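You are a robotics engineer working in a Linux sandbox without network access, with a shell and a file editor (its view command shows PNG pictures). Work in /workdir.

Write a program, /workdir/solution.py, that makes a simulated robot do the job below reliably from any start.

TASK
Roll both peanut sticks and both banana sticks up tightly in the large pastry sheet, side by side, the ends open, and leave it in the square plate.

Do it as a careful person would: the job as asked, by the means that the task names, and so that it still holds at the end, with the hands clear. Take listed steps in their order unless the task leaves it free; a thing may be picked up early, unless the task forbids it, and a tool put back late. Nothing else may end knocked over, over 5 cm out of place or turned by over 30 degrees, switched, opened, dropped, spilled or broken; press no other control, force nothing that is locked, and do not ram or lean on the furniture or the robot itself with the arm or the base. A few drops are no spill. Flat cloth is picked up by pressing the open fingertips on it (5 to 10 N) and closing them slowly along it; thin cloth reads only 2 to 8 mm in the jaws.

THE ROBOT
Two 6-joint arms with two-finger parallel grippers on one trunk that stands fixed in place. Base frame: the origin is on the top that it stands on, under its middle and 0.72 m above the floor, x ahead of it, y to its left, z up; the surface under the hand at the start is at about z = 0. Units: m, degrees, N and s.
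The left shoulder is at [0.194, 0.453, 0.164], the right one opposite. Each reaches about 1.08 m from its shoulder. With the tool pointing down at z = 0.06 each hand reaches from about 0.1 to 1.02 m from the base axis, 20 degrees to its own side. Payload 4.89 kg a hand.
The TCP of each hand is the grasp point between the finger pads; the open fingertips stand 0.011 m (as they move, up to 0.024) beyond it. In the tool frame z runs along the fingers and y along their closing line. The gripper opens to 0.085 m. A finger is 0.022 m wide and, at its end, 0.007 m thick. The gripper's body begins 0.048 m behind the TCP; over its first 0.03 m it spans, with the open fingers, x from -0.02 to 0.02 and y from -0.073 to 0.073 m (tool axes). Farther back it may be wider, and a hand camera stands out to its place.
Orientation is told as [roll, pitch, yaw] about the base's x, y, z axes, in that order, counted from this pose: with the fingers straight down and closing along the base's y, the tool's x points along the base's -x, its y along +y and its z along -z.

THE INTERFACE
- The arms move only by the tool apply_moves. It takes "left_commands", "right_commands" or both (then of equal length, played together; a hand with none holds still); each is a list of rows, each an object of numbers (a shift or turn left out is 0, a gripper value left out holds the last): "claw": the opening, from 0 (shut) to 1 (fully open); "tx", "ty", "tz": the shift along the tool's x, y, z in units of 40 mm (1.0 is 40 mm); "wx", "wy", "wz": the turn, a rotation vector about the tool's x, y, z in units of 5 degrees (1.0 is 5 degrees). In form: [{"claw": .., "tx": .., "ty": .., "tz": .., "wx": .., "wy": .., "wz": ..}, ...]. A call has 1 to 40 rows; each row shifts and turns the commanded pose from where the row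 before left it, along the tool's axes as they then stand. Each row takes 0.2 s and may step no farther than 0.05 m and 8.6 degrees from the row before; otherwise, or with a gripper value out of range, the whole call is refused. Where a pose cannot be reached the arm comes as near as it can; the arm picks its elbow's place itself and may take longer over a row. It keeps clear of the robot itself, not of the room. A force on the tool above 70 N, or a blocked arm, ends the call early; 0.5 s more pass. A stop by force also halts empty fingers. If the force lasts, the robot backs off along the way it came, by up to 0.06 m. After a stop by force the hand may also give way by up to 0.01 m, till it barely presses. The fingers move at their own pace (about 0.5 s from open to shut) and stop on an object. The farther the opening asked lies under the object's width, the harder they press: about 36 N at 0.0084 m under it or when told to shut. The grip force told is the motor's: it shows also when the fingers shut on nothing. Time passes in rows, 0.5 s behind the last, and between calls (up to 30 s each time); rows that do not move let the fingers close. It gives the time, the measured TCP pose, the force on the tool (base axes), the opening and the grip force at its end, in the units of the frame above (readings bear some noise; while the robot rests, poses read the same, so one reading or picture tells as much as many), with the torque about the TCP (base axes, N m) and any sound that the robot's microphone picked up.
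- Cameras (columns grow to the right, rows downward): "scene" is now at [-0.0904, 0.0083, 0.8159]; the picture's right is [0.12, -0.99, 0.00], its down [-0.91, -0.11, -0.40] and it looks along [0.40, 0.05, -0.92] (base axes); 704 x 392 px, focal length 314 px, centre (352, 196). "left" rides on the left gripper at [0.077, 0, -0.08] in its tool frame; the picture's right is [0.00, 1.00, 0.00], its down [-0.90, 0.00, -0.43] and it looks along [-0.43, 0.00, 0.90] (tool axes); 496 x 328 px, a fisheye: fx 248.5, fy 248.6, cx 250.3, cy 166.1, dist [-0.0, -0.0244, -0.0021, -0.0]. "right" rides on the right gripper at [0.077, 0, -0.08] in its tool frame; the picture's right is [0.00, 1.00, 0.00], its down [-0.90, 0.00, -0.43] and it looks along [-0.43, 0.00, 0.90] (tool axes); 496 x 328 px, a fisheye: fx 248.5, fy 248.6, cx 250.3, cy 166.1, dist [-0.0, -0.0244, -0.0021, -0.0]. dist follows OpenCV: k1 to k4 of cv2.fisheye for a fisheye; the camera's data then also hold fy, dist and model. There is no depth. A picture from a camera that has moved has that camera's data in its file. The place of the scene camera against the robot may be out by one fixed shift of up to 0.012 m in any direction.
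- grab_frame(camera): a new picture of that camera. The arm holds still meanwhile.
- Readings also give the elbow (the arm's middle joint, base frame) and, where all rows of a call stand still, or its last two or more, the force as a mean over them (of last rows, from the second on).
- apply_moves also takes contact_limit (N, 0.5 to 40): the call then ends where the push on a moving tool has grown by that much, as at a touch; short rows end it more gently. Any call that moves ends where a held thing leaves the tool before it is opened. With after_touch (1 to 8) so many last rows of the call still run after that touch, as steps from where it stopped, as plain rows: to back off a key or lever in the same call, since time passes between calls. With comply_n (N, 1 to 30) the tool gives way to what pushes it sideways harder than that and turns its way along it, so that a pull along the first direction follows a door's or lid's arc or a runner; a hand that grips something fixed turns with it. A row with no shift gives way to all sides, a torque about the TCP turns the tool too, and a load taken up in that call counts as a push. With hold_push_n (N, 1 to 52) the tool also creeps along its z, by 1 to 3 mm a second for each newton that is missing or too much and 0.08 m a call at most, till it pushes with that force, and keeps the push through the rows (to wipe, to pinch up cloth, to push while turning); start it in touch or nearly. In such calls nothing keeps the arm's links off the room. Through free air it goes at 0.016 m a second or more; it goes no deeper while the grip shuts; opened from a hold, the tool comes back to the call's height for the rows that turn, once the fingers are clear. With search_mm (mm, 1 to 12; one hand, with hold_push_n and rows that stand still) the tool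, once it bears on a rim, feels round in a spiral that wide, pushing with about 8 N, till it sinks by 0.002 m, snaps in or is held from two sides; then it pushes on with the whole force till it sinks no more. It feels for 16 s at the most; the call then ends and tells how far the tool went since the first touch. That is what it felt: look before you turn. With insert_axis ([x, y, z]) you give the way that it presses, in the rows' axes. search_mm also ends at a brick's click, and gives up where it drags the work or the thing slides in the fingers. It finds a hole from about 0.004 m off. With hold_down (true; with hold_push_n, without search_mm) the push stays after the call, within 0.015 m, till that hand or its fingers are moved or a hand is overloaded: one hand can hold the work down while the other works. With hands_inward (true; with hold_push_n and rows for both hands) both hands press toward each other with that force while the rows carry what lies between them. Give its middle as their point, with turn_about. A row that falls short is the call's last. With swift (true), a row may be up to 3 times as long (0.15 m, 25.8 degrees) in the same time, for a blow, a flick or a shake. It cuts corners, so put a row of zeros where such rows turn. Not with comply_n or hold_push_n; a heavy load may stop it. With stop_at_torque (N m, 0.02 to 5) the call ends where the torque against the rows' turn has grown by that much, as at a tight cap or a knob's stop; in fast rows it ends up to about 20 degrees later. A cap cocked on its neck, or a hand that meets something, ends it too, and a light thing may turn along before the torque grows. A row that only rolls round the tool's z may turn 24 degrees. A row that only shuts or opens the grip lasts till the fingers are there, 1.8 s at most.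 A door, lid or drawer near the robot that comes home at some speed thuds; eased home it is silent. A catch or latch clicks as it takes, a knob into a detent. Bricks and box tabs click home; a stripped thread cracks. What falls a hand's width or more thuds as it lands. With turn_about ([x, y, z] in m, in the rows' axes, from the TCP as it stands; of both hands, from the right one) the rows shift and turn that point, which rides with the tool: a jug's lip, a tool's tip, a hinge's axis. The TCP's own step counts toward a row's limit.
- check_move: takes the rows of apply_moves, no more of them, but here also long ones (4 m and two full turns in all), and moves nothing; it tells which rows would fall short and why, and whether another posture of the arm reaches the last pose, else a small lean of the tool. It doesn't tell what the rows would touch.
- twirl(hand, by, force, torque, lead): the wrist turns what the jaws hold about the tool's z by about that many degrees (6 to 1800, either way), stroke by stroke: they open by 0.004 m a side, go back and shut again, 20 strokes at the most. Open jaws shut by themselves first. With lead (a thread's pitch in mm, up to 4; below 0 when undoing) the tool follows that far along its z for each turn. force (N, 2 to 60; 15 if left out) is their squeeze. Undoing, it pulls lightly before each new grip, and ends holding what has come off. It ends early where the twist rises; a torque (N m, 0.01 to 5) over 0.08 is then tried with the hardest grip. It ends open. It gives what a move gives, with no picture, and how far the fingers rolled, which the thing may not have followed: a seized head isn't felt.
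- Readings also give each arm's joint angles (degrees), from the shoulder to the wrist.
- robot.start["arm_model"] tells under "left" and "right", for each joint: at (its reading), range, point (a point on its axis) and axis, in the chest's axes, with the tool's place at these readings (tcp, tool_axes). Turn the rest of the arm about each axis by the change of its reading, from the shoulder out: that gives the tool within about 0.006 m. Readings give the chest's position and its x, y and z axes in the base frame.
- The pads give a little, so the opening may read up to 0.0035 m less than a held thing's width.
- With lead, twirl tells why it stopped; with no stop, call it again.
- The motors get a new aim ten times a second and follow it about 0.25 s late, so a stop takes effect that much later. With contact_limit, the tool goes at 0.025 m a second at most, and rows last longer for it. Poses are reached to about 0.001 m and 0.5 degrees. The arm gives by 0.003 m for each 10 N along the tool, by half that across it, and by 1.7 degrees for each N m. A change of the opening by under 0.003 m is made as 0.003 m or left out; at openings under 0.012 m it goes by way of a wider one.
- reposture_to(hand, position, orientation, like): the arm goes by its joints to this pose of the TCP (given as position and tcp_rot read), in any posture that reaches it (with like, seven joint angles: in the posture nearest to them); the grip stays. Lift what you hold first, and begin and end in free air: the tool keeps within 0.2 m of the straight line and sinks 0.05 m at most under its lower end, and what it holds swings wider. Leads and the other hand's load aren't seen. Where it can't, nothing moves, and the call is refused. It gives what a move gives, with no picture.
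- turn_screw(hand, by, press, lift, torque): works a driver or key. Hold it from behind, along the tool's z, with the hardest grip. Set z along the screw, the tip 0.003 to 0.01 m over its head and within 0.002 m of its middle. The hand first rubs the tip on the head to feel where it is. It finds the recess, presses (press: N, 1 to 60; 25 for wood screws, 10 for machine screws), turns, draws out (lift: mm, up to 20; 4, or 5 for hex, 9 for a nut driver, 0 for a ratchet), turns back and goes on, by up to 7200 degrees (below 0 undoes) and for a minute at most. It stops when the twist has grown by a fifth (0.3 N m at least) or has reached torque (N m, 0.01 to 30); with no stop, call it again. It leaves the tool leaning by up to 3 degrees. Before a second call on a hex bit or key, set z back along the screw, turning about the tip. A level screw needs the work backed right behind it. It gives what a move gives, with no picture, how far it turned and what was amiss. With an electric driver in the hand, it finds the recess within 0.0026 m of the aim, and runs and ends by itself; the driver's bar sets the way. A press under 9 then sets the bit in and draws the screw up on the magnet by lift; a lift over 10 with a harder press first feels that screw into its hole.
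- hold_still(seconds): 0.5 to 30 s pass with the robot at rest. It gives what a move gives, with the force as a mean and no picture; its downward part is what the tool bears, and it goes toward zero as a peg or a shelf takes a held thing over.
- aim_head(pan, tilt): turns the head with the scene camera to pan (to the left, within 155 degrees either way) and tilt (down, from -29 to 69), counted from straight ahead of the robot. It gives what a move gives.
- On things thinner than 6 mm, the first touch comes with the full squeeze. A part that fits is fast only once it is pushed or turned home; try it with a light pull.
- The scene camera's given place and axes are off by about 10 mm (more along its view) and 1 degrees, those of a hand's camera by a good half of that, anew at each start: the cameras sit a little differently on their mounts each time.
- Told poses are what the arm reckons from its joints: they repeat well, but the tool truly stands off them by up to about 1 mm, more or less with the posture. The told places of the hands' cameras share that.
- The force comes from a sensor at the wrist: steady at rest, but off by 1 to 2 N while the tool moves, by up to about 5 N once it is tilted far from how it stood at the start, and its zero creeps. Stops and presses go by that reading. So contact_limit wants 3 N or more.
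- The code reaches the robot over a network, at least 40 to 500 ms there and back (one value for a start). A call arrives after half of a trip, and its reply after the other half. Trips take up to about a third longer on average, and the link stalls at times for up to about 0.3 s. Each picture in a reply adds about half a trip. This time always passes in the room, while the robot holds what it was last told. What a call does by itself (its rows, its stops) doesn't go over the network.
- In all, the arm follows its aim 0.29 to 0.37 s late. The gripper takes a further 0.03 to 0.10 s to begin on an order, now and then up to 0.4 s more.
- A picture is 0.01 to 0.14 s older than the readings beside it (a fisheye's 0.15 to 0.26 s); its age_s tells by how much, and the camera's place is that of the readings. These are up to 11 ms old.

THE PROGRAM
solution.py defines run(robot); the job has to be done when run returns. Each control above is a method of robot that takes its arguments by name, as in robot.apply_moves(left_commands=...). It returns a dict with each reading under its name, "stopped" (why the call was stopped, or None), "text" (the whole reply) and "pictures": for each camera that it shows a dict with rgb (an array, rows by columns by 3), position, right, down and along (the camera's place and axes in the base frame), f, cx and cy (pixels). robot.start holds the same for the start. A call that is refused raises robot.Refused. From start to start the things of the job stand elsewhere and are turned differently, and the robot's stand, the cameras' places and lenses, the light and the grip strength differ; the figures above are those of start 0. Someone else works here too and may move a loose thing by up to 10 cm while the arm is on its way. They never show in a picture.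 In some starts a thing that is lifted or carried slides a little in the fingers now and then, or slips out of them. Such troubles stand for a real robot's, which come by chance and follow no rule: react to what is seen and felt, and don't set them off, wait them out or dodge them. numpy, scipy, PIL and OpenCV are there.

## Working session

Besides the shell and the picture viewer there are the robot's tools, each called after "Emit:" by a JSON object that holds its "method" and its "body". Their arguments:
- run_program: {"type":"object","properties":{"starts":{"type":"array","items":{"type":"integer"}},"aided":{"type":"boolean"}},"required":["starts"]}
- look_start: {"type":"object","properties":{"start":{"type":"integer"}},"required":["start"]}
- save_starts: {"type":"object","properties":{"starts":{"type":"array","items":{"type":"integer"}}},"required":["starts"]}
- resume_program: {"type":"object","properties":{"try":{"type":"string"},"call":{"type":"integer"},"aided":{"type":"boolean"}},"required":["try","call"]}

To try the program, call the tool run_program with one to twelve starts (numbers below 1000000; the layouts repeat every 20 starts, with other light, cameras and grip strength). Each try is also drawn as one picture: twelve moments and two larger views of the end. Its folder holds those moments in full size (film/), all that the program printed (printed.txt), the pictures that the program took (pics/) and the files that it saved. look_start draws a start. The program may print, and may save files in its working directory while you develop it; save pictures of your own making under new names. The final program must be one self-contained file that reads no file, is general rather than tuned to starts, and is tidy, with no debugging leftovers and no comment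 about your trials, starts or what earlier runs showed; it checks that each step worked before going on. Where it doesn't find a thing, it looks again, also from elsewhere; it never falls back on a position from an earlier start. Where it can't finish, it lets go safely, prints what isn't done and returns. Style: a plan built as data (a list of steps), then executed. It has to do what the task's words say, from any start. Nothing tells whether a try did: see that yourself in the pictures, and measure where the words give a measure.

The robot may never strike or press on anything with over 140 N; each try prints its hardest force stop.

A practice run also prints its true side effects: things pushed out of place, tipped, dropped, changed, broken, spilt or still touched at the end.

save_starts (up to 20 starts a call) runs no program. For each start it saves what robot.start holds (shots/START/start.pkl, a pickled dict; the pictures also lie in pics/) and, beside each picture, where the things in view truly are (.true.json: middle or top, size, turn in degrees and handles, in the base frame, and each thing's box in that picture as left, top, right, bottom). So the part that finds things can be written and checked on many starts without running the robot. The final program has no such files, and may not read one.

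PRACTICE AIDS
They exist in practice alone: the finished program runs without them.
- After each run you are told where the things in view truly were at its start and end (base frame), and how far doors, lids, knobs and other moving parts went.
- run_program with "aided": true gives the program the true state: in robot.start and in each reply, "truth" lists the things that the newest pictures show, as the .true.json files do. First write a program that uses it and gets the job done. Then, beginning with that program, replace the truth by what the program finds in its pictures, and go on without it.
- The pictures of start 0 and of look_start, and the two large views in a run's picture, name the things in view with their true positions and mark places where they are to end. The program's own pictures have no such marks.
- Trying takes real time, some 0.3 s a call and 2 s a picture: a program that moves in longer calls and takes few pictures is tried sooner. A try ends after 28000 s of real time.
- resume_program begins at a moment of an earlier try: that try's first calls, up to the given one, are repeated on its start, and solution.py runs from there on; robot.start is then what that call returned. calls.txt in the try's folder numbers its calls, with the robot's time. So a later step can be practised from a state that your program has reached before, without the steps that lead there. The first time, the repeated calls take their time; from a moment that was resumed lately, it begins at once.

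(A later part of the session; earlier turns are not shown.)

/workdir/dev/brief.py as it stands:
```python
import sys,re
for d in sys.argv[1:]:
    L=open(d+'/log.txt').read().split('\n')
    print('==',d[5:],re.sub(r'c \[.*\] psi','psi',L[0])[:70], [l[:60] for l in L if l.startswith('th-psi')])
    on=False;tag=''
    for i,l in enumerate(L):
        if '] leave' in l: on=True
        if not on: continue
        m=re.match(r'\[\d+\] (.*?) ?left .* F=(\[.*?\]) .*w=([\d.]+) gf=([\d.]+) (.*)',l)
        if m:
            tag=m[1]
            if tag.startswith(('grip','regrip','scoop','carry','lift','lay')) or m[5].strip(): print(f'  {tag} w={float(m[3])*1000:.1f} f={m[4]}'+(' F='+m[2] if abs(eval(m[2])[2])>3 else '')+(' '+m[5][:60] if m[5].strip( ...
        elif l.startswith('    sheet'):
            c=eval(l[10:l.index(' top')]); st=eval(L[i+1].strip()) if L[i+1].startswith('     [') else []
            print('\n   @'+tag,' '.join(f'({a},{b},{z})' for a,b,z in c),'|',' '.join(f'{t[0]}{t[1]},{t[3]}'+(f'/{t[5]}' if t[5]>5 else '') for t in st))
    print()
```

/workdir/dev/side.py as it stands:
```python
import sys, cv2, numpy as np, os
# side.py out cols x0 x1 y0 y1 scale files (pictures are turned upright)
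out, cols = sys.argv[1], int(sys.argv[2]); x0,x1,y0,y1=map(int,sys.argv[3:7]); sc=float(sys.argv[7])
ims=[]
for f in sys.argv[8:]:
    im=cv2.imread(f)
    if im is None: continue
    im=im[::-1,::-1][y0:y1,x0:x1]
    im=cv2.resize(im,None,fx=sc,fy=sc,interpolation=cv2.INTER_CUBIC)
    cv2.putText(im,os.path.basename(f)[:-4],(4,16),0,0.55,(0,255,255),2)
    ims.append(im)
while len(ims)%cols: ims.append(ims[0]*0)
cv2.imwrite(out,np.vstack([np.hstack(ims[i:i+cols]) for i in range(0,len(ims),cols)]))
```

Emit:
{"method": "run_program", "body": {"starts": [0,4,7,10,12,13,14,15,16], "aided": true}}

```text
start 0: the program ran to its end; ended at 103 s after 68 calls; force stops 0; side effects: none; picture: runs/032_start0/film.png
truly, at the start (base frame, m): plate top [0.43, -0.151, 0.004], turned 90.0 degrees; large pastry sheet middle [0.181, 0.062, 0.008], its own corners [[0.075, 0.112, 0.008], [0.091, -0.012, 0.008], [0.287, 0.012, 0.008], [0.272, 0.136, 0.008]], 100% lying open; peanut stick middle [0.193, 0.344, 0.012], turned 0.0 degrees; peanut stick middle [0.193, 0.303, 0.012], turned 0.0 degrees; banana stick middle [0.193, 0.262, 0.012], turned 0.0 degrees; banana stick middle [0.193, 0.221, 0.012], turned 0.0 degrees; wide bowl middle [0.412, 0.073, 0.041], turned 90.0 degrees; pastry wrapper middle [0.433, 0.06, 0.011], its own corners [[0.46, 0.041, 0.022], [0.446, 0.085, 0.009], [0.405, 0.077, 0.008], [0.416, 0.039, 0.01]], 100% lying open; pastry wrapper middle [0.448, 0.088, 0.01], its own corners [[0.467, 0.068, 0.02], [0.458, 0.111, 0.027], [0.431, 0.107, 0.004], [0.431, 0.062, 0.004]], 93% lying open; pastry wrapper middle [0.43, 0.066, 0.009], its own corners [[0.464, 0.048, 0.023], [0.443, 0.091, 0.008], [0.398, 0.084, 0.006], [0.412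, 0.042, 0.008]], 100% lying open; pastry wrapper middle [0.434, 0.073, 0.008], its own corners [[0.467, 0.057, 0.022], [0.449, 0.096, 0.011], [0.402, 0.088, 0.006], [0.414, 0.049, 0.008]], 100% lying open; pastry wrapper middle [0.419, 0.066, 0.01], its own corners [[0.455, 0.062, 0.014], [0.427, 0.097, 0.006], [0.385, 0.071, 0.006], [0.407, 0.034, 0.01]], 100% lying open; pastry wrapper middle [0.425, 0.049, 0.008], its own corners [[0.449, 0.033, 0.019], [0.451, 0.071, 0.006], [0.395, 0.065, 0.005], [0.404, 0.028, 0.01]], 100% lying open; pastry wrapper middle [0.416, 0.053, 0.009], its own corners [[0.444, 0.036, 0.015], [0.437, 0.075, 0.008], [0.389, 0.069, 0.005], [0.393, 0.031, 0.01]], 100% lying open; pastry wrapper middle [0.412, 0.064, 0.01], its own corners [[0.441, 0.054, 0.012], [0.425, 0.09, 0.008], [0.386, 0.077, 0.006], [0.403, 0.034, 0.01]], 100% lying open; pastry wrapper middle [0.431, 0.077, 0.007], its own corners [[0.466, 0.066, 0.02], [0.445, 0.106, 0.012], [0.395, 0.085, 0.005], [0.413, 0.05, 0.008]], 100% lying open
truly, at the end (base frame, m): plate top [0.43, -0.151, 0.004], turned 90.0 degrees; large pastry sheet middle [0.391, -0.126, 0.014], its own corners [[0.291, -0.105, 0.034], [0.394, -0.042, 0.036], [0.482, -0.173, 0.004], [0.431, -0.123, 0.009]], 53% lying open; peanut stick middle [0.425, -0.154, 0.013], turned -58.0 degrees; peanut stick middle [0.411, -0.161, 0.013], turned -58.0 degrees; banana stick middle [0.417, -0.17, 0.03], turned -56.0 degrees; banana stick middle [0.2, -0.077, 0.008], turned 4.0 degrees; square plate middle [0.43, -0.151, 0.018], turned 90.0 degrees; peanut roll middle [0.464, -0.115, 0.009], turned 123.0 degrees; peanut roll middle [0.471, -0.104, 0.009], turned 123.0 degrees; peanut roll middle [0.48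, -0.097, 0.009], turned 123.0 degrees; peanut roll middle [0.488, -0.091, 0.011], turned 126.0 degrees; pastry wrapper middle [0.416, 0.053, 0.009], its own corners [[0.444, 0.036, 0.015], [0.437, 0.075, 0.008], [0.389, 0.069, 0.005], [0.393, 0.031, 0.01]], 100% lying open; pastry wrapper middle [0.425, 0.049, 0.008], its own corners [[0.449, 0.033, 0.019], [0.451, 0.071, 0.006], [0.395, 0.065, 0.005], [0.404, 0.028, 0.01]], 100% lying open; pastry wrapper middle [0.424, 0.051, 0.006], its own corners [[0.438, 0.029, 0.015], [0.451, 0.065, 0.005], [0.41, 0.076, 0.005], [0.398, 0.037, 0.006]], 100% lying open; wide bowl middle [0.412, 0.073, 0.041], turned 90.0 degrees; pastry wrapper middle [0.412, 0.064, 0.01], its own corners [[0.441, 0.054, 0.012], [0.425, 0.09, 0.008], [0.386, 0.077, 0.006], [0.403, 0.034, 0.01]], 100% lying open

start 4: the program ran to its end; ended at 116 s after 68 calls; force stops 0; side effects: none; picture: runs/032_start4/film.png
truly, at the start (base frame, m): plate top [0.43, -0.151, 0.004], turned 90.0 degrees; large pastry sheet middle [0.199, 0.058, 0.008], its own corners [[0.101, 0.122, 0.008], [0.099, -0.003, 0.008], [0.297, -0.006, 0.008], [0.299, 0.119, 0.008]], 100% lying open; peanut stick middle [0.187, 0.328, 0.012], turned 0.0 degrees; peanut stick middle [0.186, 0.287, 0.012], turned 0.0 degrees; banana stick middle [0.186, 0.246, 0.012], turned 0.0 degrees; banana stick middle [0.186, 0.205, 0.012], turned 0.0 degrees; wide bowl middle [0.412, 0.073, 0.041], turned 90.0 degrees; pastry wrapper middle [0.433, 0.06, 0.011], its own corners [[0.46, 0.041, 0.022], [0.446, 0.085, 0.009], [0.405, 0.077, 0.008], [0.416, 0.039, 0.01]], 100% lying open; pastry wrapper middle [0.448, 0.088, 0.01], its own corners [[0.467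, 0.068, 0.02], [0.458, 0.111, 0.027], [0.431, 0.107, 0.004], [0.431, 0.062, 0.004]], 93% lying open; pastry wrapper middle [0.43, 0.066, 0.009], its own corners [[0.464, 0.048, 0.023], [0.443, 0.091, 0.008], [0.398, 0.084, 0.006], [0.412, 0.042, 0.008]], 100% lying open; pastry wrapper middle [0.434, 0.073, 0.008], its own corners [[0.467, 0.057, 0.022], [0.449, 0.096, 0.011], [0.402, 0.088, 0.006], [0.414, 0.049, 0.008]], 100% lying open; pastry wrapper middle [0.425, 0.049, 0.008], its own corners [[0.449, 0.033, 0.019], [0.451, 0.071, 0.006], [0.395, 0.065, 0.005], [0.404, 0.028, 0.01]], 100% lying open; pastry wrapper middle [0.419, 0.066, 0.01], its own corners [[0.455, 0.062, 0.014], [0.427, 0.097, 0.006], [0.385, 0.071, 0.006], [0.407, 0.034, 0.01]], 100% lying open; pastry wrapper middle [0.416, 0.053, 0.009], its own corners [[0.444, 0.036, 0.015], [0.437, 0.075, 0.008], [0.389, 0.069, 0.005], [0.393, 0.031, 0.01]], 100% lying open; pastry wrapper middle [0.412, 0.064, 0.01], its own corners [[0.441, 0.054, 0.012], [0.425, 0.09, 0.008], [0.386, 0.077, 0.006], [0.403, 0.034, 0.01]], 100% lying open; pastry wrapper middle [0.431, 0.077, 0.007], its own corners [[0.466, 0.066, 0.02], [0.445, 0.106, 0.012], [0.395, 0.085, 0.005], [0.413, 0.05, 0.008]], 100% lying open
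truly, at the end (base frame, m): plate top [0.43, -0.151, 0.004], turned 90.0 degrees; large pastry sheet middle [0.201, 0.052, 0.034], its own corners [[0.141, 0.079, 0.051], [0.263, 0.059, 0.056], [0.261, 0.038, 0.059], [0.143, 0.058, 0.056]], 28% lying open; square plate middle [0.43, -0.151, 0.018], turned 90.0 degrees; peanut roll middle [0.464, -0.115, 0.009], turned 123.0 degrees; peanut roll middle [0.471, -0.104, 0.009], turned 123.0 degrees; peanut roll middle [0.48, -0.097, 0.009], turned 123.0 degrees; peanut roll middle [0.488, -0.091, 0.011], turned 126.0 degrees; pastry wrapper middle [0.414, 0.044, 0.006], its own corners [[0.435, 0.035, 0.007], [0.416, 0.072, 0.004], [0.392, 0.052, 0.004], [0.411, 0.019, 0.019]], 100% lying open; pastry wrapper middle [0.416, 0.053, 0.009], its own corners [[0.444, 0.036, 0.015], [0.437, 0.075, 0.008], [0.389, 0.069, 0.005], [0.393, 0.031, 0.01]], 100% lying open; pastry wrapper middle [0.419, 0.049, 0.006], its own corners [[0.426, 0.025, 0.014], [0.445, 0.051, 0.005], [0.414, 0.078, 0.004], [0.391, 0.045, 0.005]], 100% lying open; pastry wrapper middle [0.425, 0.049, 0.008], its own corners [[0.449, 0.033, 0.019], [0.451, 0.071, 0.006], [0.395, 0.065, 0.005], [0.404, 0.028, 0.01]], 100% lying open; pastry wrapper middle [0.424, 0.051, 0.006], its own corners [[0.438, 0.029, 0.015], [0.451, 0.065, 0.005], [0.41, 0.076, 0.005], [0.398, 0.037, 0.006]], 100% lying open; wide bowl middle [0.412, 0.073, 0.041], turned 90.0 degrees; pastry wrapper middle [0.408, 0.061, 0.006], its own corners [[0.411, 0.033, 0.009], [0.435, 0.065, 0.006], [0.406, 0.089, 0.004], [0.38, 0.057, 0.004]], 100% lying open; pastry wrapper middle [0.412, 0.064, 0.01], its own corners [[0.441, 0.054, 0.012], [0.425, 0.09, 0.008], [0.386, 0.077, 0.006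], [0.403, 0.034, 0.01]], 100% lying open; pastry wrapper middle [0.433, 0.06, 0.011], its own corners [[0.46, 0.041, 0.022], [0.446, 0.085, 0.009], [0.405, 0.077, 0.008], [0.416, 0.039, 0.01]], 100% lying open

start 7: the program ran to its end; ended at 124 s after 65 calls; force stops 0; side effects: none; picture: runs/032_start7/film.png
truly, at the start (base frame, m): plate top [0.43, -0.151, 0.004], turned 90.0 degrees; large pastry sheet middle [0.184, 0.05, 0.008], its own corners [[0.091, 0.122, 0.008], [0.079, -0.003, 0.008], [0.276, -0.022, 0.008], [0.288, 0.102, 0.008]], 100% lying open; peanut stick middle [0.183, 0.342, 0.012], turned 1.0 degrees; peanut stick middle [0.184, 0.301, 0.012], turned 1.0 degrees; banana stick middle [0.185, 0.26, 0.012], turned 1.0 degrees; banana stick middle [0.186, 0.219, 0.012], turned 1.0 degrees; wide bowl middle [0.412, 0.073, 0.041], turned 90.0 degrees; pastry wrapper middle [0.433, 0.06, 0.011], its own corners [[0.46, 0.041, 0.022], [0.446, 0.085, 0.009], [0.405, 0.077, 0.008], [0.416, 0.039, 0.01]], 100% lying open; pastry wrapper middle [0.43, 0.066, 0.009], its own corners [[0.464, 0.048, 0.023], [0.443, 0.091, 0.008], [0.398, 0.084, 0.006], [0.412, 0.042, 0.008]], 100% lying open; pastry wrapper middle [0.448, 0.088, 0.01], its own corners [[0.467, 0.068, 0.02], [0.458, 0.111, 0.027], [0.431, 0.107, 0.004], [0.431, 0.062, 0.004]], 93% lying open; pastry wrapper middle [0.425, 0.049, 0.008], its own corners [[0.449, 0.033, 0.019], [0.451, 0.071, 0.006], [0.395, 0.065, 0.005], [0.404, 0.028, 0.01]], 100% lying open; pastry wrapper middle [0.434, 0.073, 0.008], its own corners [[0.467, 0.057, 0.022], [0.449, 0.096, 0.011], [0.402, 0.088, 0.006], [0.414, 0.049, 0.008]], 100% lying open; pastry wrapper middle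 [0.419, 0.066, 0.01], its own corners [[0.455, 0.062, 0.014], [0.427, 0.097, 0.006], [0.385, 0.071, 0.006], [0.407, 0.034, 0.01]], 100% lying open; pastry wrapper middle [0.416, 0.053, 0.009], its own corners [[0.444, 0.036, 0.015], [0.437, 0.075, 0.008], [0.389, 0.069, 0.005], [0.393, 0.031, 0.01]], 100% lying open; pastry wrapper middle [0.412, 0.064, 0.01], its own corners [[0.441, 0.054, 0.012], [0.425, 0.09, 0.008], [0.386, 0.077, 0.006], [0.403, 0.034, 0.01]], 100% lying open; pastry wrapper middle [0.431, 0.077, 0.007], its own corners [[0.466, 0.066, 0.02], [0.445, 0.106, 0.012], [0.395, 0.085, 0.005], [0.413, 0.05, 0.008]], 100% lying open
truly, at the end (base frame, m): plate top [0.429, -0.151, 0.004], turned 90.0 degrees; large pastry sheet middle [0.421, -0.154, 0.027], its own corners [[0.409, -0.089, 0.031], [0.474, -0.188, 0.035], [0.462, -0.198, 0.039], [0.404, -0.098, 0.036]], 28% lying open; peanut stick middle [0.427, -0.151, 0.013], turned -57.0 degrees; peanut stick middle [0.413, -0.16, 0.013], turned -57.0 degrees; square plate middle [0.429, -0.151, 0.018], turned 90.0 degrees; peanut roll middle [0.464, -0.115, 0.009], turned 123.0 degrees; peanut roll middle [0.471, -0.104, 0.009], turned 123.0 degrees; peanut roll middle [0.48, -0.097, 0.009], turned 123.0 degrees; peanut roll middle [0.488, -0.091, 0.011], turned 126.0 degrees; pastry wrapper middle [0.414, 0.044, 0.006], its own corners [[0.435, 0.035, 0.007], [0.416, 0.072, 0.004], [0.392, 0.052, 0.004], [0.411, 0.019, 0.019]], 100% lying open; pastry wrapper middle [0.416, 0.053, 0.009], its own corners [[0.444, 0.036, 0.015], [0.437, 0.075, 0.008], [0.389, 0.069, 0.005], [0.393, 0.031, 0.01]], 100% lying open; pastry wrapper middle [0.419, 0.049, 0.006], its own corners [[0.426, 0.025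, 0.014], [0.445, 0.051, 0.005], [0.414, 0.078, 0.004], [0.391, 0.045, 0.005]], 100% lying open; pastry wrapper middle [0.425, 0.049, 0.008], its own corners [[0.449, 0.033, 0.019], [0.451, 0.071, 0.006], [0.395, 0.065, 0.005], [0.404, 0.028, 0.01]], 100% lying open; pastry wrapper middle [0.424, 0.051, 0.006], its own corners [[0.438, 0.029, 0.015], [0.451, 0.065, 0.005], [0.41, 0.076, 0.005], [0.398, 0.037, 0.006]], 100% lying open; wide bowl middle [0.412, 0.073, 0.041], turned 90.0 degrees; pastry wrapper middle [0.408, 0.061, 0.006], its own corners [[0.411, 0.033, 0.009], [0.435, 0.065, 0.006], [0.406, 0.089, 0.004], [0.38, 0.057, 0.004]], 100% lying open

start 10: the program ran to its end; ended at 113 s after 66 calls; force stops 0; side effects: none; picture: runs/032_start10/film.png
truly, at the start (base frame, m): plate top [0.48, -0.151, 0.004], turned 90.0 degrees; large pastry sheet middle [0.25, 0.043, 0.008], its own corners [[0.167, 0.125, 0.008], [0.14, 0.003, 0.008], [0.334, -0.039, 0.008], [0.36, 0.083, 0.008]], 100% lying open; peanut stick middle [0.24, 0.333, 0.012], turned 4.0 degrees; peanut stick middle [0.242, 0.292, 0.012], turned 4.0 degrees; banana stick middle [0.245, 0.251, 0.012], turned 4.0 degrees; banana stick middle [0.248, 0.21, 0.012], turned 4.0 degrees; wide bowl middle [0.462, 0.073, 0.041], turned 90.0 degrees; pastry wrapper middle [0.483, 0.06, 0.011], its own corners [[0.51, 0.041, 0.022], [0.496, 0.085, 0.009], [0.455, 0.077, 0.008], [0.466, 0.039, 0.01]], 100% lying open; pastry wrapper middle [0.466, 0.053, 0.009], its own corners [[0.494, 0.036, 0.015], [0.487, 0.075, 0.008], [0.439, 0.069, 0.005], [0.443, 0.031, 0.01]], 100% lying open; pastry wrapper middle [0.475, 0.049, 0.008], its own corners [[0.499, 0.033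, 0.019], [0.501, 0.071, 0.006], [0.445, 0.065, 0.005], [0.454, 0.028, 0.01]], 100% lying open; pastry wrapper middle [0.462, 0.064, 0.01], its own corners [[0.491, 0.054, 0.012], [0.475, 0.09, 0.008], [0.436, 0.077, 0.006], [0.453, 0.034, 0.01]], 100% lying open; pastry wrapper middle [0.469, 0.066, 0.01], its own corners [[0.505, 0.062, 0.014], [0.477, 0.097, 0.006], [0.435, 0.071, 0.006], [0.457, 0.034, 0.01]], 100% lying open; pastry wrapper middle [0.464, 0.044, 0.006], its own corners [[0.485, 0.035, 0.007], [0.466, 0.072, 0.004], [0.442, 0.052, 0.004], [0.461, 0.019, 0.019]], 100% lying open; pastry wrapper middle [0.48, 0.066, 0.009], its own corners [[0.514, 0.048, 0.023], [0.493, 0.091, 0.008], [0.448, 0.084, 0.006], [0.462, 0.042, 0.008]], 100% lying open; pastry wrapper middle [0.462, 0.068, 0.009], its own corners [[0.487, 0.051, 0.011], [0.484, 0.094, 0.006], [0.439, 0.082, 0.006], [0.437, 0.043, 0.006]], 100% lying open; pastry wrapper middle [0.484, 0.073, 0.008], its own corners [[0.517, 0.057, 0.022], [0.499, 0.096, 0.011], [0.452, 0.088, 0.006], [0.464, 0.049, 0.008]], 100% lying open
truly, at the end (base frame, m): plate top [0.479, -0.151, 0.004], turned 90.0 degrees; large pastry sheet middle [0.472, -0.156, 0.026], its own corners [[0.462, -0.089, 0.02], [0.525, -0.197, 0.021], [0.507, -0.206, 0.044], [0.443, -0.105, 0.042]], 27% lying open; peanut stick middle [0.477, -0.152, 0.013], turned -57.0 degrees; peanut stick middle [0.463, -0.161, 0.013], turned -57.0 degrees; banana stick middle [0.463, -0.162, 0.029], turned -58.0 degrees; square plate middle [0.479, -0.151, 0.018], turned 90.0 degrees; peanut roll middle [0.514, -0.115, 0.009], turned 123.0 degrees; peanut roll middle [0.521, -0.104, 0.009], turned 123.0 degrees; peanut roll middle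 [0.53, -0.097, 0.009], turned 123.0 degrees; peanut roll middle [0.538, -0.091, 0.011], turned 126.0 degrees; pastry wrapper middle [0.464, 0.044, 0.006], its own corners [[0.485, 0.035, 0.007], [0.466, 0.072, 0.004], [0.442, 0.052, 0.004], [0.461, 0.019, 0.019]], 100% lying open; pastry wrapper middle [0.466, 0.053, 0.009], its own corners [[0.494, 0.036, 0.015], [0.487, 0.075, 0.008], [0.439, 0.069, 0.005], [0.443, 0.031, 0.01]], 100% lying open; pastry wrapper middle [0.469, 0.049, 0.006], its own corners [[0.476, 0.025, 0.014], [0.495, 0.051, 0.005], [0.464, 0.078, 0.004], [0.441, 0.045, 0.005]], 100% lying open; pastry wrapper middle [0.475, 0.049, 0.008], its own corners [[0.499, 0.033, 0.019], [0.501, 0.071, 0.006], [0.445, 0.065, 0.005], [0.454, 0.028, 0.01]], 100% lying open; wide bowl middle [0.462, 0.073, 0.041], turned 90.0 degrees; pastry wrapper middle [0.462, 0.064, 0.01], its own corners [[0.491, 0.054, 0.012], [0.475, 0.09, 0.008], [0.436, 0.077, 0.006], [0.453, 0.034, 0.01]], 100% lying open

start 12: the program ran to its end; ended at 116 s after 65 calls; force stops 0; side effects: none; picture: runs/032_start12/film.png
truly, at the start (base frame, m): plate top [0.485, -0.203, 0.004], turned 90.0 degrees; large pastry sheet middle [0.269, 0.002, 0.008], its own corners [[0.171, 0.066, 0.008], [0.169, -0.059, 0.008], [0.367, -0.062, 0.008], [0.369, 0.063, 0.008]], 100% lying open; peanut stick middle [0.243, 0.294, 0.012], turned 0.0 degrees; peanut stick middle [0.243, 0.253, 0.012], turned 0.0 degrees; banana stick middle [0.243, 0.212, 0.012], turned 0.0 degrees; banana stick middle [0.243, 0.171, 0.012], turned 0.0 degrees; wide bowl middle [0.462, 0.023, 0.041], turned 90.0 degrees; pastry wrapper middle [0.483, 0.01, 0.011], its own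 corners [[0.51, -0.009, 0.022], [0.496, 0.035, 0.009], [0.455, 0.027, 0.008], [0.466, -0.011, 0.01]], 100% lying open; peanut roll middle [0.619, 0.031, 0.009], turned 106.0 degrees; pastry wrapper middle [0.498, 0.038, 0.01], its own corners [[0.517, 0.018, 0.02], [0.508, 0.061, 0.027], [0.481, 0.057, 0.004], [0.481, 0.012, 0.004]], 93% lying open; pastry wrapper middle [0.48, 0.016, 0.009], its own corners [[0.514, -0.002, 0.023], [0.493, 0.041, 0.008], [0.448, 0.034, 0.006], [0.462, -0.008, 0.008]], 100% lying open; pastry wrapper middle [0.484, 0.023, 0.008], its own corners [[0.517, 0.007, 0.022], [0.499, 0.046, 0.011], [0.452, 0.038, 0.006], [0.464, -0.001, 0.008]], 100% lying open; pastry wrapper middle [0.475, -0.001, 0.008], its own corners [[0.499, -0.017, 0.019], [0.501, 0.021, 0.006], [0.445, 0.015, 0.005], [0.454, -0.022, 0.01]], 100% lying open; pastry wrapper middle [0.469, 0.016, 0.01], its own corners [[0.505, 0.012, 0.014], [0.477, 0.047, 0.006], [0.435, 0.021, 0.006], [0.457, -0.016, 0.01]], 100% lying open; pastry wrapper middle [0.481, 0.027, 0.007], its own corners [[0.516, 0.016, 0.02], [0.495, 0.056, 0.012], [0.445, 0.035, 0.005], [0.463, 0.0, 0.008]], 100% lying open; pastry wrapper middle [0.466, 0.003, 0.009], its own corners [[0.494, -0.014, 0.015], [0.487, 0.025, 0.008], [0.439, 0.019, 0.005], [0.443, -0.019, 0.01]], 100% lying open
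truly, at the end (base frame, m): plate top [0.485, -0.203, 0.004], turned 90.0 degrees; large pastry sheet middle [0.271, -0.001, 0.012], its own corners [[0.211, -0.018, 0.016], [0.331, -0.019, 0.018], [0.327, 0.088, 0.008], [0.213, 0.086, 0.008]], 72% lying open; peanut stick middle [0.483, -0.207, 0.012], turned -57.0 degrees; peanut stick middle [0.469, -0.216, 0.012], turned -57.0 degrees; banana stick middle [0.269, 0.054, 0.017], turned 2.0 degrees; square plate middle [0.485, -0.203, 0.018], turned 90.0 degrees; peanut roll middle [0.519, -0.167, 0.009], turned 123.0 degrees; peanut roll middle [0.526, -0.156, 0.009], turned 123.0 degrees; peanut roll middle [0.536, -0.149, 0.009], turned 123.0 degrees; peanut roll middle [0.544, -0.143, 0.011], turned 126.0 degrees; pastry wrapper middle [0.466, 0.003, 0.009], its own corners [[0.494, -0.014, 0.015], [0.487, 0.025, 0.008], [0.439, 0.019, 0.005], [0.443, -0.019, 0.01]], 100% lying open; pastry wrapper middle [0.475, -0.001, 0.008], its own corners [[0.499, -0.017, 0.019], [0.501, 0.021, 0.006], [0.445, 0.015, 0.005], [0.454, -0.022, 0.01]], 100% lying open; pastry wrapper middle [0.474, 0.001, 0.006], its own corners [[0.488, -0.021, 0.015], [0.501, 0.015, 0.005], [0.46, 0.026, 0.005], [0.448, -0.013, 0.006]], 100% lying open; wide bowl middle [0.462, 0.023, 0.041], turned 90.0 degrees; pastry wrapper middle [0.462, 0.014, 0.01], its own corners [[0.491, 0.004, 0.012], [0.475, 0.04, 0.008], [0.436, 0.027, 0.006], [0.453, -0.016, 0.01]], 100% lying open; pastry wrapper middle [0.483, 0.01, 0.011], its own corners [[0.51, -0.009, 0.022], [0.496, 0.035, 0.009], [0.455, 0.027, 0.008], [0.466, -0.011, 0.01]], 100% lying open

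start 13: the program ran to its end; ended at 115 s after 66 calls; force stops 0; side effects: none; picture: runs/032_start13/film.png
truly, at the start (base frame, m): plate top [0.43, -0.251, 0.004], turned 90.0 degrees; large pastry sheet middle [0.221, -0.03, 0.008], its own corners [[0.122, 0.032, 0.008], [0.122, -0.092, 0.008], [0.32, -0.092, 0.008], [0.32, 0.032, 0.008]], 100% lying open; peanut stick middle [0.193, 0.244, 0.012], turned 0.0 degrees; peanut stick middle [0.193, 0.203, 0.012], turned 0.0 degrees; banana stick middle [0.193, 0.162, 0.012], turned 0.0 degrees; banana stick middle [0.193, 0.121, 0.012], turned 0.0 degrees; wide bowl middle [0.412, -0.027, 0.041], turned 90.0 degrees; pastry wrapper middle [0.448, -0.012, 0.01], its own corners [[0.467, -0.032, 0.02], [0.458, 0.011, 0.027], [0.431, 0.007, 0.004], [0.431, -0.038, 0.004]], 93% lying open; pastry wrapper middle [0.433, -0.04, 0.011], its own corners [[0.46, -0.059, 0.022], [0.446, -0.015, 0.009], [0.405, -0.023, 0.008], [0.416, -0.061, 0.01]], 100% lying open; pastry wrapper middle [0.434, -0.027, 0.008], its own corners [[0.467, -0.043, 0.022], [0.449, -0.004, 0.011], [0.402, -0.012, 0.006], [0.414, -0.051, 0.008]], 100% lying open; pastry wrapper middle [0.43, -0.034, 0.009], its own corners [[0.464, -0.052, 0.023], [0.443, -0.009, 0.008], [0.398, -0.016, 0.006], [0.412, -0.058, 0.008]], 100% lying open; pastry wrapper middle [0.419, -0.034, 0.01], its own corners [[0.455, -0.038, 0.014], [0.427, -0.003, 0.006], [0.385, -0.029, 0.006], [0.407, -0.066, 0.01]], 100% lying open; pastry wrapper middle [0.431, -0.023, 0.007], its own corners [[0.466, -0.034, 0.02], [0.445, 0.006, 0.012], [0.395, -0.015, 0.005], [0.413, -0.05, 0.008]], 100% lying open; pastry wrapper middle [0.412, -0.036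, 0.01], its own corners [[0.441, -0.046, 0.012], [0.425, -0.01, 0.008], [0.386, -0.023, 0.006], [0.403, -0.066, 0.01]], 100% lying open; pastry wrapper middle [0.412, -0.032, 0.009], its own corners [[0.437, -0.049, 0.011], [0.434, -0.006, 0.006], [0.389, -0.018, 0.006], [0.387, -0.057, 0.006]], 100% lying open; pastry wrapper middle [0.416, -0.047, 0.009], its own corners [[0.444, -0.064, 0.015], [0.437, -0.025, 0.008], [0.389, -0.031, 0.005], [0.393, -0.069, 0.01]], 100% lying open
truly, at the end (base frame, m): plate top [0.429, -0.251, 0.004], turned 90.0 degrees; large pastry sheet middle [0.218, -0.034, 0.012], its own corners [[0.154, -0.061, 0.018], [0.277, -0.068, 0.017], [0.283, 0.052, 0.008], [0.168, 0.06, 0.008]], 76% lying open; peanut stick middle [0.426, -0.253, 0.012], turned -57.0 degrees; peanut stick middle [0.412, -0.262, 0.013], turned -57.0 degrees; banana stick middle [0.221, 0.018, 0.017], turned -5.0 degrees; square plate middle [0.429, -0.251, 0.018], turned 90.0 degrees; peanut roll middle [0.464, -0.215, 0.009], turned 123.0 degrees; peanut roll middle [0.471, -0.204, 0.009], turned 123.0 degrees; peanut roll middle [0.48, -0.197, 0.009], turned 123.0 degrees; peanut roll middle [0.488, -0.191, 0.011], turned 126.0 degrees; pastry wrapper middle [0.416, -0.047, 0.009], its own corners [[0.444, -0.064, 0.015], [0.437, -0.025, 0.008], [0.389, -0.031, 0.005], [0.393, -0.069, 0.01]], 100% lying open; pastry wrapper middle [0.419, -0.051, 0.006], its own corners [[0.426, -0.075, 0.014], [0.445, -0.049, 0.005], [0.414, -0.022, 0.004], [0.391, -0.055, 0.005]], 100% lying open; pastry wrapper middle [0.425, -0.051, 0.008], its own corners [[0.449, -0.067, 0.019], [0.451, -0.029, 0.006], [0.395, -0.035, 0.005], [0.404, -0.072, 0.01]], 100% lying open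; pastry wrapper middle [0.424, -0.049, 0.006], its own corners [[0.438, -0.071, 0.015], [0.451, -0.035, 0.005], [0.41, -0.024, 0.005], [0.398, -0.063, 0.006]], 100% lying open; wide bowl middle [0.412, -0.027, 0.041], turned 90.0 degrees; pastry wrapper middle [0.412, -0.036, 0.01], its own corners [[0.441, -0.046, 0.012], [0.425, -0.01, 0.008], [0.386, -0.023, 0.006], [0.403, -0.066, 0.01]], 100% lying open

start 14: the program ran to its end; ended at 107 s after 63 calls; force stops 0; side effects: none; picture: runs/032_start14/film.png
truly, at the start (base frame, m): plate top [0.43, -0.251, 0.004], turned 90.0 degrees; large pastry sheet middle [0.203, -0.035, 0.008], its own corners [[0.104, 0.028, 0.008], [0.103, -0.097, 0.008], [0.301, -0.098, 0.008], [0.302, 0.027, 0.008]], 100% lying open; peanut stick middle [0.193, 0.244, 0.012], turned 0.0 degrees; peanut stick middle [0.193, 0.203, 0.012], turned 0.0 degrees; banana stick middle [0.193, 0.162, 0.012], turned 0.0 degrees; banana stick middle [0.193, 0.121, 0.012], turned 0.0 degrees; wide bowl middle [0.412, -0.027, 0.041], turned 90.0 degrees; pastry wrapper middle [0.448, -0.012, 0.01], its own corners [[0.467, -0.032, 0.02], [0.458, 0.011, 0.027], [0.431, 0.007, 0.004], [0.431, -0.038, 0.004]], 93% lying open; pastry wrapper middle [0.433, -0.04, 0.011], its own corners [[0.46, -0.059, 0.022], [0.446, -0.015, 0.009], [0.405, -0.023, 0.008], [0.416, -0.061, 0.01]], 100% lying open; pastry wrapper middle [0.434, -0.027, 0.008], its own corners [[0.467, -0.043, 0.022], [0.449, -0.004, 0.011], [0.402, -0.012, 0.006], [0.414, -0.051, 0.008]], 100% lying open; pastry wrapper middle [0.43, -0.034, 0.009], its own corners [[0.464, -0.052, 0.023], [0.443, -0.009, 0.008], [0.398, -0.016, 0.006], [0.412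, -0.058, 0.008]], 100% lying open; pastry wrapper middle [0.431, -0.023, 0.007], its own corners [[0.466, -0.034, 0.02], [0.445, 0.006, 0.012], [0.395, -0.015, 0.005], [0.413, -0.05, 0.008]], 100% lying open; pastry wrapper middle [0.419, -0.034, 0.01], its own corners [[0.455, -0.038, 0.014], [0.427, -0.003, 0.006], [0.385, -0.029, 0.006], [0.407, -0.066, 0.01]], 100% lying open; pastry wrapper middle [0.412, -0.036, 0.01], its own corners [[0.441, -0.046, 0.012], [0.425, -0.01, 0.008], [0.386, -0.023, 0.006], [0.403, -0.066, 0.01]], 100% lying open; pastry wrapper middle [0.412, -0.032, 0.009], its own corners [[0.437, -0.049, 0.011], [0.434, -0.006, 0.006], [0.389, -0.018, 0.006], [0.387, -0.057, 0.006]], 100% lying open; pastry wrapper middle [0.425, -0.051, 0.008], its own corners [[0.449, -0.067, 0.019], [0.451, -0.029, 0.006], [0.395, -0.035, 0.005], [0.404, -0.072, 0.01]], 100% lying open
truly, at the end (base frame, m): plate top [0.429, -0.251, 0.004], turned 90.0 degrees; large pastry sheet middle [0.426, -0.252, 0.017], its own corners [[0.402, -0.196, 0.009], [0.473, -0.296, 0.01], [0.459, -0.303, 0.006], [0.394, -0.219, 0.007]], 33% lying open; peanut stick middle [0.427, -0.253, 0.013], turned -57.0 degrees; peanut stick middle [0.413, -0.262, 0.013], turned -57.0 degrees; square plate middle [0.43, -0.251, 0.018], turned 90.0 degrees; peanut roll middle [0.464, -0.215, 0.009], turned 123.0 degrees; peanut roll middle [0.471, -0.204, 0.009], turned 123.0 degrees; peanut roll middle [0.48, -0.197, 0.009], turned 123.0 degrees; peanut roll middle [0.488, -0.191, 0.011], turned 126.0 degrees; pastry wrapper middle [0.414, -0.056, 0.006], its own corners [[0.435, -0.065, 0.007], [0.416, -0.028, 0.004], [0.392, -0.048, 0.004], [0.411, -0.081, 0.019]], 100% lying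 open; pastry wrapper middle [0.416, -0.047, 0.009], its own corners [[0.444, -0.064, 0.015], [0.437, -0.025, 0.008], [0.389, -0.031, 0.005], [0.393, -0.069, 0.01]], 100% lying open; pastry wrapper middle [0.419, -0.051, 0.006], its own corners [[0.426, -0.075, 0.014], [0.445, -0.049, 0.005], [0.414, -0.022, 0.004], [0.391, -0.055, 0.005]], 100% lying open; pastry wrapper middle [0.425, -0.051, 0.008], its own corners [[0.449, -0.067, 0.019], [0.451, -0.029, 0.006], [0.395, -0.035, 0.005], [0.404, -0.072, 0.01]], 100% lying open; pastry wrapper middle [0.424, -0.049, 0.006], its own corners [[0.438, -0.071, 0.015], [0.451, -0.035, 0.005], [0.41, -0.024, 0.005], [0.398, -0.063, 0.006]], 100% lying open; wide bowl middle [0.412, -0.027, 0.041], turned 90.0 degrees; pastry wrapper middle [0.408, -0.039, 0.006], its own corners [[0.411, -0.067, 0.009], [0.435, -0.035, 0.006], [0.406, -0.011, 0.004], [0.38, -0.043, 0.004]], 100% lying open

start 15: the program ran to its end; ended at 99 s after 64 calls; force stops 0; side effects: none; picture: runs/032_start15/film.png
truly, at the start (base frame, m): plate top [0.48, -0.201, 0.004], turned 90.0 degrees; large pastry sheet middle [0.235, -0.013, 0.008], its own corners [[0.158, 0.075, 0.008], [0.122, -0.045, 0.008], [0.312, -0.102, 0.008], [0.348, 0.018, 0.008]], 100% lying open; peanut stick middle [0.243, 0.294, 0.012], turned 0.0 degrees; peanut stick middle [0.243, 0.253, 0.012], turned 0.0 degrees; banana stick middle [0.243, 0.212, 0.012], turned 0.0 degrees; banana stick middle [0.243, 0.171, 0.012], turned 0.0 degrees; wide bowl middle [0.462, 0.023, 0.041], turned 90.0 degrees; peanut middle [0.43, 0.148, 0.023], turned 103.0 degrees; peanut middle [0.444, 0.139, 0.021], turned -14.0 degrees; pastry wrapper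 middle [0.462, 0.014, 0.01], its own corners [[0.491, 0.004, 0.012], [0.475, 0.04, 0.008], [0.436, 0.027, 0.006], [0.453, -0.016, 0.01]], 100% lying open; pastry brush middle [0.245, 0.44, 0.006], turned -94.0 degrees; pastry wrapper middle [0.469, 0.016, 0.01], its own corners [[0.505, 0.012, 0.014], [0.477, 0.047, 0.006], [0.435, 0.021, 0.006], [0.457, -0.016, 0.01]], 100% lying open; peanut middle [0.431, 0.158, 0.023], turned 95.0 degrees; peanut middle [0.463, 0.134, 0.02], turned 14.0 degrees; peanut middle [0.449, 0.153, 0.023], turned -28.0 degrees; pastry wrapper middle [0.466, 0.003, 0.009], its own corners [[0.494, -0.014, 0.015], [0.487, 0.025, 0.008], [0.439, 0.019, 0.005], [0.443, -0.019, 0.01]], 100% lying open
truly, at the end (base frame, m): plate top [0.48, -0.201, 0.004], turned 90.0 degrees; large pastry sheet middle [0.239, -0.003, 0.016], its own corners [[0.189, 0.03, 0.026], [0.3, -0.006, 0.024], [0.316, 0.05, 0.008], [0.204, 0.083, 0.008]], 58% lying open; banana stick middle [0.251, 0.036, 0.017], turned -16.0 degrees; square plate middle [0.48, -0.201, 0.018], turned 90.0 degrees; peanut roll middle [0.514, -0.165, 0.009], turned 123.0 degrees; peanut roll middle [0.521, -0.154, 0.009], turned 123.0 degrees; peanut roll middle [0.53, -0.147, 0.009], turned 123.0 degrees; peanut roll middle [0.538, -0.141, 0.011], turned 126.0 degrees; pastry wrapper middle [0.464, -0.006, 0.006], its own corners [[0.485, -0.015, 0.007], [0.466, 0.022, 0.004], [0.442, 0.002, 0.004], [0.461, -0.031, 0.019]], 100% lying open; pastry wrapper middle [0.466, 0.003, 0.009], its own corners [[0.494, -0.014, 0.015], [0.487, 0.025, 0.008], [0.439, 0.019, 0.005], [0.443, -0.019, 0.01]], 100% lying open; pastry wrapper middle [0.469, -0.001, 0.006], its own corners [[0.476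, -0.025, 0.014], [0.495, 0.001, 0.005], [0.464, 0.028, 0.004], [0.441, -0.005, 0.005]], 100% lying open; pastry wrapper middle [0.475, -0.001, 0.008], its own corners [[0.499, -0.017, 0.019], [0.501, 0.021, 0.006], [0.445, 0.015, 0.005], [0.454, -0.022, 0.01]], 100% lying open; pastry wrapper middle [0.474, 0.001, 0.006], its own corners [[0.488, -0.021, 0.015], [0.501, 0.015, 0.005], [0.46, 0.026, 0.005], [0.448, -0.013, 0.006]], 100% lying open; wide bowl middle [0.462, 0.023, 0.041], turned 90.0 degrees; pastry wrapper middle [0.462, 0.014, 0.01], its own corners [[0.491, 0.004, 0.012], [0.475, 0.04, 0.008], [0.436, 0.027, 0.006], [0.453, -0.016, 0.01]], 100% lying open; pastry wrapper middle [0.483, 0.01, 0.011], its own corners [[0.51, -0.009, 0.022], [0.496, 0.035, 0.009], [0.455, 0.027, 0.008], [0.466, -0.011, 0.01]], 100% lying open

start 16: the program ran to its end; ended at 102 s after 54 calls; force stops 1, the hardest at 70 N; side effects: bananastick is still touched; picture: runs/032_start16/film.png
truly, at the start (base frame, m): plate top [0.48, -0.201, 0.004], turned 90.0 degrees; large pastry sheet middle [0.256, 0.012, 0.008], its own corners [[0.163, 0.084, 0.008], [0.151, -0.041, 0.008], [0.348, -0.06, 0.008], [0.36, 0.064, 0.008]], 100% lying open; peanut stick middle [0.243, 0.294, 0.012], turned 0.0 degrees; peanut stick middle [0.243, 0.253, 0.012], turned 0.0 degrees; banana stick middle [0.243, 0.212, 0.012], turned 0.0 degrees; banana stick middle [0.243, 0.171, 0.012], turned 0.0 degrees; wide bowl middle [0.462, 0.023, 0.041], turned 90.0 degrees; pastry wrapper middle [0.498, 0.038, 0.01], its own corners [[0.517, 0.018, 0.02], [0.508, 0.061, 0.027], [0.481, 0.057, 0.004], [0.481, 0.012, 0.004]], 93% lying open; peanut roll middle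 [0.619, 0.031, 0.009], turned 106.0 degrees; pastry wrapper middle [0.483, 0.01, 0.011], its own corners [[0.51, -0.009, 0.022], [0.496, 0.035, 0.009], [0.455, 0.027, 0.008], [0.466, -0.011, 0.01]], 100% lying open; pastry wrapper middle [0.484, 0.023, 0.008], its own corners [[0.517, 0.007, 0.022], [0.499, 0.046, 0.011], [0.452, 0.038, 0.006], [0.464, -0.001, 0.008]], 100% lying open; pastry wrapper middle [0.48, 0.016, 0.009], its own corners [[0.514, -0.002, 0.023], [0.493, 0.041, 0.008], [0.448, 0.034, 0.006], [0.462, -0.008, 0.008]], 100% lying open; pastry wrapper middle [0.481, 0.027, 0.007], its own corners [[0.516, 0.016, 0.02], [0.495, 0.056, 0.012], [0.445, 0.035, 0.005], [0.463, 0.0, 0.008]], 100% lying open; pastry wrapper middle [0.469, 0.016, 0.01], its own corners [[0.505, 0.012, 0.014], [0.477, 0.047, 0.006], [0.435, 0.021, 0.006], [0.457, -0.016, 0.01]], 100% lying open; pastry wrapper middle [0.475, -0.001, 0.008], its own corners [[0.499, -0.017, 0.019], [0.501, 0.021, 0.006], [0.445, 0.015, 0.005], [0.454, -0.022, 0.01]], 100% lying open; pastry wrapper middle [0.466, 0.003, 0.009], its own corners [[0.494, -0.014, 0.015], [0.487, 0.025, 0.008], [0.439, 0.019, 0.005], [0.443, -0.019, 0.01]], 100% lying open
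truly, at the end (base frame, m): plate top [0.48, -0.201, 0.004], turned 90.0 degrees; large pastry sheet middle [0.252, -0.018, 0.019], its own corners [[0.188, -0.04, 0.018], [0.307, -0.048, 0.028], [0.313, -0.009, 0.047], [0.196, 0.004, 0.047]], 51% lying open; peanut stick middle [0.254, -0.003, 0.018], turned -5.0 degrees; banana stick middle [0.251, -0.029, 0.017], turned -3.0 degrees; rolling board middle [0.256, 0.012, 0.004], turned -96.0 degrees; wide bowl middle [0.462, 0.023, 0.041], turned 90.0 degrees; pastry wrapper middle [0.469, 0.016, 0.01], its own corners [[0.505, 0.012, 0.014], [0.477, 0.047, 0.006], [0.435, 0.021, 0.006], [0.457, -0.016, 0.01]], 100% lying open; filling tray middle [0.243, 0.232, 0.006], turned -90.0 degrees; pastry wrapper middle [0.48, 0.016, 0.009], its own corners [[0.514, -0.002, 0.023], [0.493, 0.041, 0.008], [0.448, 0.034, 0.006], [0.462, -0.008, 0.008]], 100% lying open; pastry wrapper middle [0.481, 0.027, 0.007], its own corners [[0.516, 0.016, 0.02], [0.495, 0.056, 0.012], [0.445, 0.035, 0.005], [0.463, 0.0, 0.008]], 100% lying open; pastry wrapper middle [0.483, 0.01, 0.011], its own corners [[0.51, -0.009, 0.022], [0.496, 0.035, 0.009], [0.455, 0.027, 0.008], [0.466, -0.011, 0.01]], 100% lying open; pastry wrapper middle [0.484, 0.023, 0.008], its own corners [[0.517, 0.007, 0.022], [0.499, 0.046, 0.011], [0.452, 0.038, 0.006], [0.464, -0.001, 0.008]], 100% lying open; pastry wrapper middle [0.498, 0.038, 0.01], its own corners [[0.517, 0.018, 0.02], [0.508, 0.061, 0.027], [0.481, 0.057, 0.004], [0.481, 0.012, 0.004]], 93% lying open; ribbed bowl middle [0.47, 0.179, 0.041], turned 90.0 degrees; square plate middle [0.48, -0.201, 0.018], turned 90.0 degrees; peanut roll middle [0.514, -0.165, 0.009], turned 123.0 degrees
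HALT grip
```

```bash
cd /workdir; sed -i "s/'grip','regrip','scoop','carry','lift','lay'/'grip','regrip','scoop','carry','shut'/" dev/brief.py; python3 dev/brief.py runs/032_start{0,4,7,10,12,13,14,15,16} | grep -vE "@(ease|observer)" | cut -c1-190; rm -f /tmp/v/*; for s in 0 4 7 10 12 13 14 15 16; do for k in n0c v_foldA v_foldB; do cp runs/032_start$s/$k.png /tmp/v/$(printf %02d $s)_$k.png 2>/dev/null; done; done; cd /tmp/v; python3 /workdir/dev/side.py /tmp/a.png 9 150 350 90 270 0.95 *n0c.png *A.png *B.png
```

```text
== 032_start0 layout 0 psi 6.945967620762811 a 70 iron 0 ['th-psi 91.06100645693381 overhang 13.525469661141303']

  shut w=1.8 f=36.1;
   @shut (196,-62,7) (196,63,7) (-1,55,8) (-1,-55,8) | p76,17 p92,17 b75,33 b92,33

   @ (196,-62,6) (196,63,7) (101,55,63) (99,-58,63) | p84,18/45 p109,17/90 b96,28/45 b154,17/90
  scoop w=1.8 f=35.9;
   @ (97,62,22) (97,-62,23) (146,-58,46) (127,58,47) | p131,18/45 p104,17 b117,28/45 b71,17/180
  grip w=34.3 f=1.5 stopped in row 11 (left hand): the held thing left the tool;;  regrip 31.9 w=33.6 f=5.9;  regrip 31.4 w=33.6 f=7.2;  carry w=33.6 f=6.5;
   @release (-80,114,34) (41,111,36) (44,-47,4) (28,23,9) | p6,13/89 p-9,13 b-9,30/91 b-141,8/90

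== 032_start4 layout 4 psi -0.8680514497455434 a 74 iron 1 ['th-psi 87.68018770969937 overhang 13.15588339838337']

  shut w=1.6 f=37.7;
   @shut (196,-63,8) (195,62,6) (-1,56,8) (0,-56,8) | p81,17 p97,17 b81,33 b97,33

   @open (196,-63,8) (195,62,6) (95,57,63) (95,-57,64) | p82,17 p99,17 b82,33 b99,33

   @ (196,-63,8) (195,62,6) (101,58,62) (108,-60,58) | p82,17 p99,17 b82,33 b99,33
  scoop w=1.2 f=37.7 F=[0.5, -0.8, 3.5];
   @ (136,61,26) (135,-63,27) (113,-59,46) (114,59,45) | p114,17 p97,17 b114,33 b97,33
  grip w=34.8 f=4.6;  regrip 32.6 w=34.8 f=11.3;  carry w=32.4 f=0.2 stopped in row 5 (left hand): the held thing left the tool; ;
   @release (-105,350,51) (-14,267,56) (-27,251,59) (-115,332,56) | p-62,18/136 p-78,17/90 b-69,29 b-72,46/90

== 032_start7 layout 7 psi -5.796968619070013 a 78 iron 0 ['th-psi 87.5028129422608 overhang 15.222648574627486']

  shut w=2.0 f=22.7;
   @shut (197,-63,7) (196,62,4) (0,55,8) (0,-55,8) | p86,17 p102,17 b86,33 b102,33

   @ (197,-62,7) (196,62,4) (91,56,66) (94,-57,66) | p86,17 p102,17 b86,33 b103,33
  scoop w=1.7 f=22.5;
   @ (136,61,33) (138,-59,46) (119,-58,41) (118,57,41) | p112,17 p94,17 b111,33 b94,33
  grip w=34.8 f=4.1;  regrip 32.4 w=34.8 f=6.8;  carry w=34.8 f=6.4;
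   @release (28,63,31) (29,-55,35) (13,-57,39) (19,59,36) | p9,13 p-7,13 b9,29 b-7,29

== 032_start10 layout 10 psi -12.277098051108025 a 70 iron 1 ['th-psi 91.50633728418262 overhang 13.413450809105477']

  shut w=2.2 f=10.0;
   @shut (196,-63,7) (196,62,8) (-2,56,8) (-1,-55,8) | p75,17 p92,17 b75,33 b92,33

   @open (196,-63,7) (196,62,8) (80,57,67) (82,-54,69) | p76,17 p94,17 b77,33 b94,33

   @ (196,-63,7) (196,62,8) (102,59,58) (103,-58,59) | p77,17 p94,17 b77,33 b94,33
  scoop w=1.4 f=22.1;
   @ (140,63,24) (138,-61,22) (115,-61,48) (116,59,47) | p119,17 p102,17 b119,33 b102,33
  grip w=34.9 f=3.8;  regrip 32.3 w=34.9 f=4.4;  regrip 31.5 w=34.9 f=8.4;  carry w=34.9 f=8.3;
   @release (31,62,20) (25,-63,21) (5,-61,44) (6,59,42) | p9,13 p-8,13 b8,29 b-8,29

== 032_start12 layout 12 psi -0.8680514497455434 a 74 iron 0 ['th-psi 91.44677701535332 overhang 13.551876025140682']

  shut w=2.1 f=12.4;
   @shut (196,-62,7) (195,63,8) (-1,56,8) (-1,-54,8) | p80,17 p96,17 b80,33 b95,33

   @ (196,-62,7) (195,63,8) (103,56,66) (113,-56,63) | p87,18/40 p105,18/48 b96,32/48 b158,17/90
  scoop w=1.0 f=23.7;
   @ (86,63,23) (86,-61,23) (197,-58,8) (198,57,8) | p131,17/90 p93,17/90 b165,17/179 b69,17/90
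  grip w=35.7 f=5.8 F=[-1.7, -6.9, 19.3];  regrip 32.9 w=33.3 f=0.0;  regrip 31.4 w=32.5 f=2.0;  regrip 29.9 w=32.5 f=4.0;  carry w=32.5 f=4.1;
   @release (-117,304,16) (-17,238,18) (38,330,8) (-59,391,8) | p8,12/90 p-8,12/90 b-29,17/179 b-81,17/90

== 032_start13 layout 13 psi 0.0 a 78 iron 1 ['th-psi 85.20016388609531 overhang 10.92719340556931']

  shut w=1.7 f=35.7;
   @shut (196,-62,8) (195,64,7) (-1,55,8) (-1,-55,8) | p84,17 p101,17 b84,33 b101,33

   @open (196,-62,8) (195,64,7) (136,56,40) (135,-58,40) | p92,18/44 p111,18/54 b102,32/54 b165,17/90

   @ (196,-62,8) (195,64,7) (136,56,40) (135,-58,40) | p92,18/44 p111,18/54 b102,32/54 b165,17/90
  scoop w=1.3 f=36.1;
   @ (74,62,18) (78,-61,17) (198,-57,8) (196,58,8) | p127,17/90 p87,17/90 b159,17/180 b56,17/180
  grip w=34.4 f=2.9;  regrip 32.1 w=34.0 f=4.6;  regrip 31.3 w=33.6 f=7.0;  carry w=33.6 f=7.2;
   @release (-116,310,18) (-17,237,17) (54,334,8) (-38,404,8) | p8,12/90 p-9,13/135 b-17,17/180 b-80,17/180

== 032_start14 layout 14 psi -0.2893701634405993 a 70 iron 0 ['th-psi 88.83915387250717 overhang 12.560184175401625']

  shut w=2.1 f=25.8;
   @shut (196,-63,7) (195,62,7) (0,56,8) (-1,-56,8) | p75,17 p92,17 b75,33 b92,33

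   @ (196,-63,7) (195,62,7) (72,56,27) (68,-55,32) | p76,17 p93,17 b76,33 b93,33
  scoop w=1.7 f=26.1;
   @ (142,62,14) (143,-61,14) (124,-56,27) (124,57,27) | p120,17 p104,17 b120,33 b104,33
  grip w=34.9 f=2.7;  regrip 32.0 w=34.4 f=9.4;  carry w=34.4 f=9.3;
   @release (18,61,9) (24,-61,10) (8,-59,6) (-1,46,7) | p8,13 p-8,13 b8,30 b-9,29

== 032_start15 layout 15 psi -16.69924423399362 a 74 iron 1 ['th-psi 90.27705673567834 overhang 13.519713085038195']

  shut w=1.7 f=45.0;
   @shut (196,-62,7) (196,63,7) (0,56,8) (-1,-55,8) | p77,17 p94,17 b77,33 b93,33

   @open (196,-62,7) (196,63,7) (97,57,66) (98,-56,66) | p84,18/44 p103,18/50 b94,32/49 b135,18/135

   @ (196,-62,7) (196,63,7) (125,57,49) (118,-57,59) | p84,18/44 p103,18/50 b94,32/49 b135,18/135
  scoop w=1.2 f=45.3;
   @ (148,63,22) (149,-62,23) (198,-59,8) (197,58,8) | p135,17/90 p117,17/90 b166,17/179 b92,17/90
  grip w=35.5 f=11.5 F=[-0.6, 3.6, 31.6];  carry w=32.9 f=0.1 stopped in row 5 (left hand): the held thing left the tool; ;
   @release (-106,352,26) (-33,262,24) (11,300,8) (-65,389,8) | p-77,17/90 p-91,17/90 b-51,17/179 b-104,17/90

== 032_start16 layout 16 psi -5.796968619070013 a 78 iron 0 ['th-psi 90.72056701420112 overhang 12.739013798773462']

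  shut w=1.6 f=41.9 stopped in row 7 (left hand): the held thing left the tool; ;
   @shut (196,-62,7) (196,62,7) (-1,58,8) (-2,-56,8) | p84,17 p100,17 b84,33 b100,33

   @ (196,-62,7) (196,62,7) (124,59,57) (134,-55,45) | p91,18/43 p109,18/48 b100,32/48 b163,17/90
  scoop w=1.6 f=41.9;
   @ (55,62,18) (58,-57,28) (97,-59,47) (100,58,47) | p117,17 p98,18/40 b108,33/68 b75,17/90
  grip w=51.9 f=0.1 stopped in row 7 (left hand): the force on the tool passed i;
```

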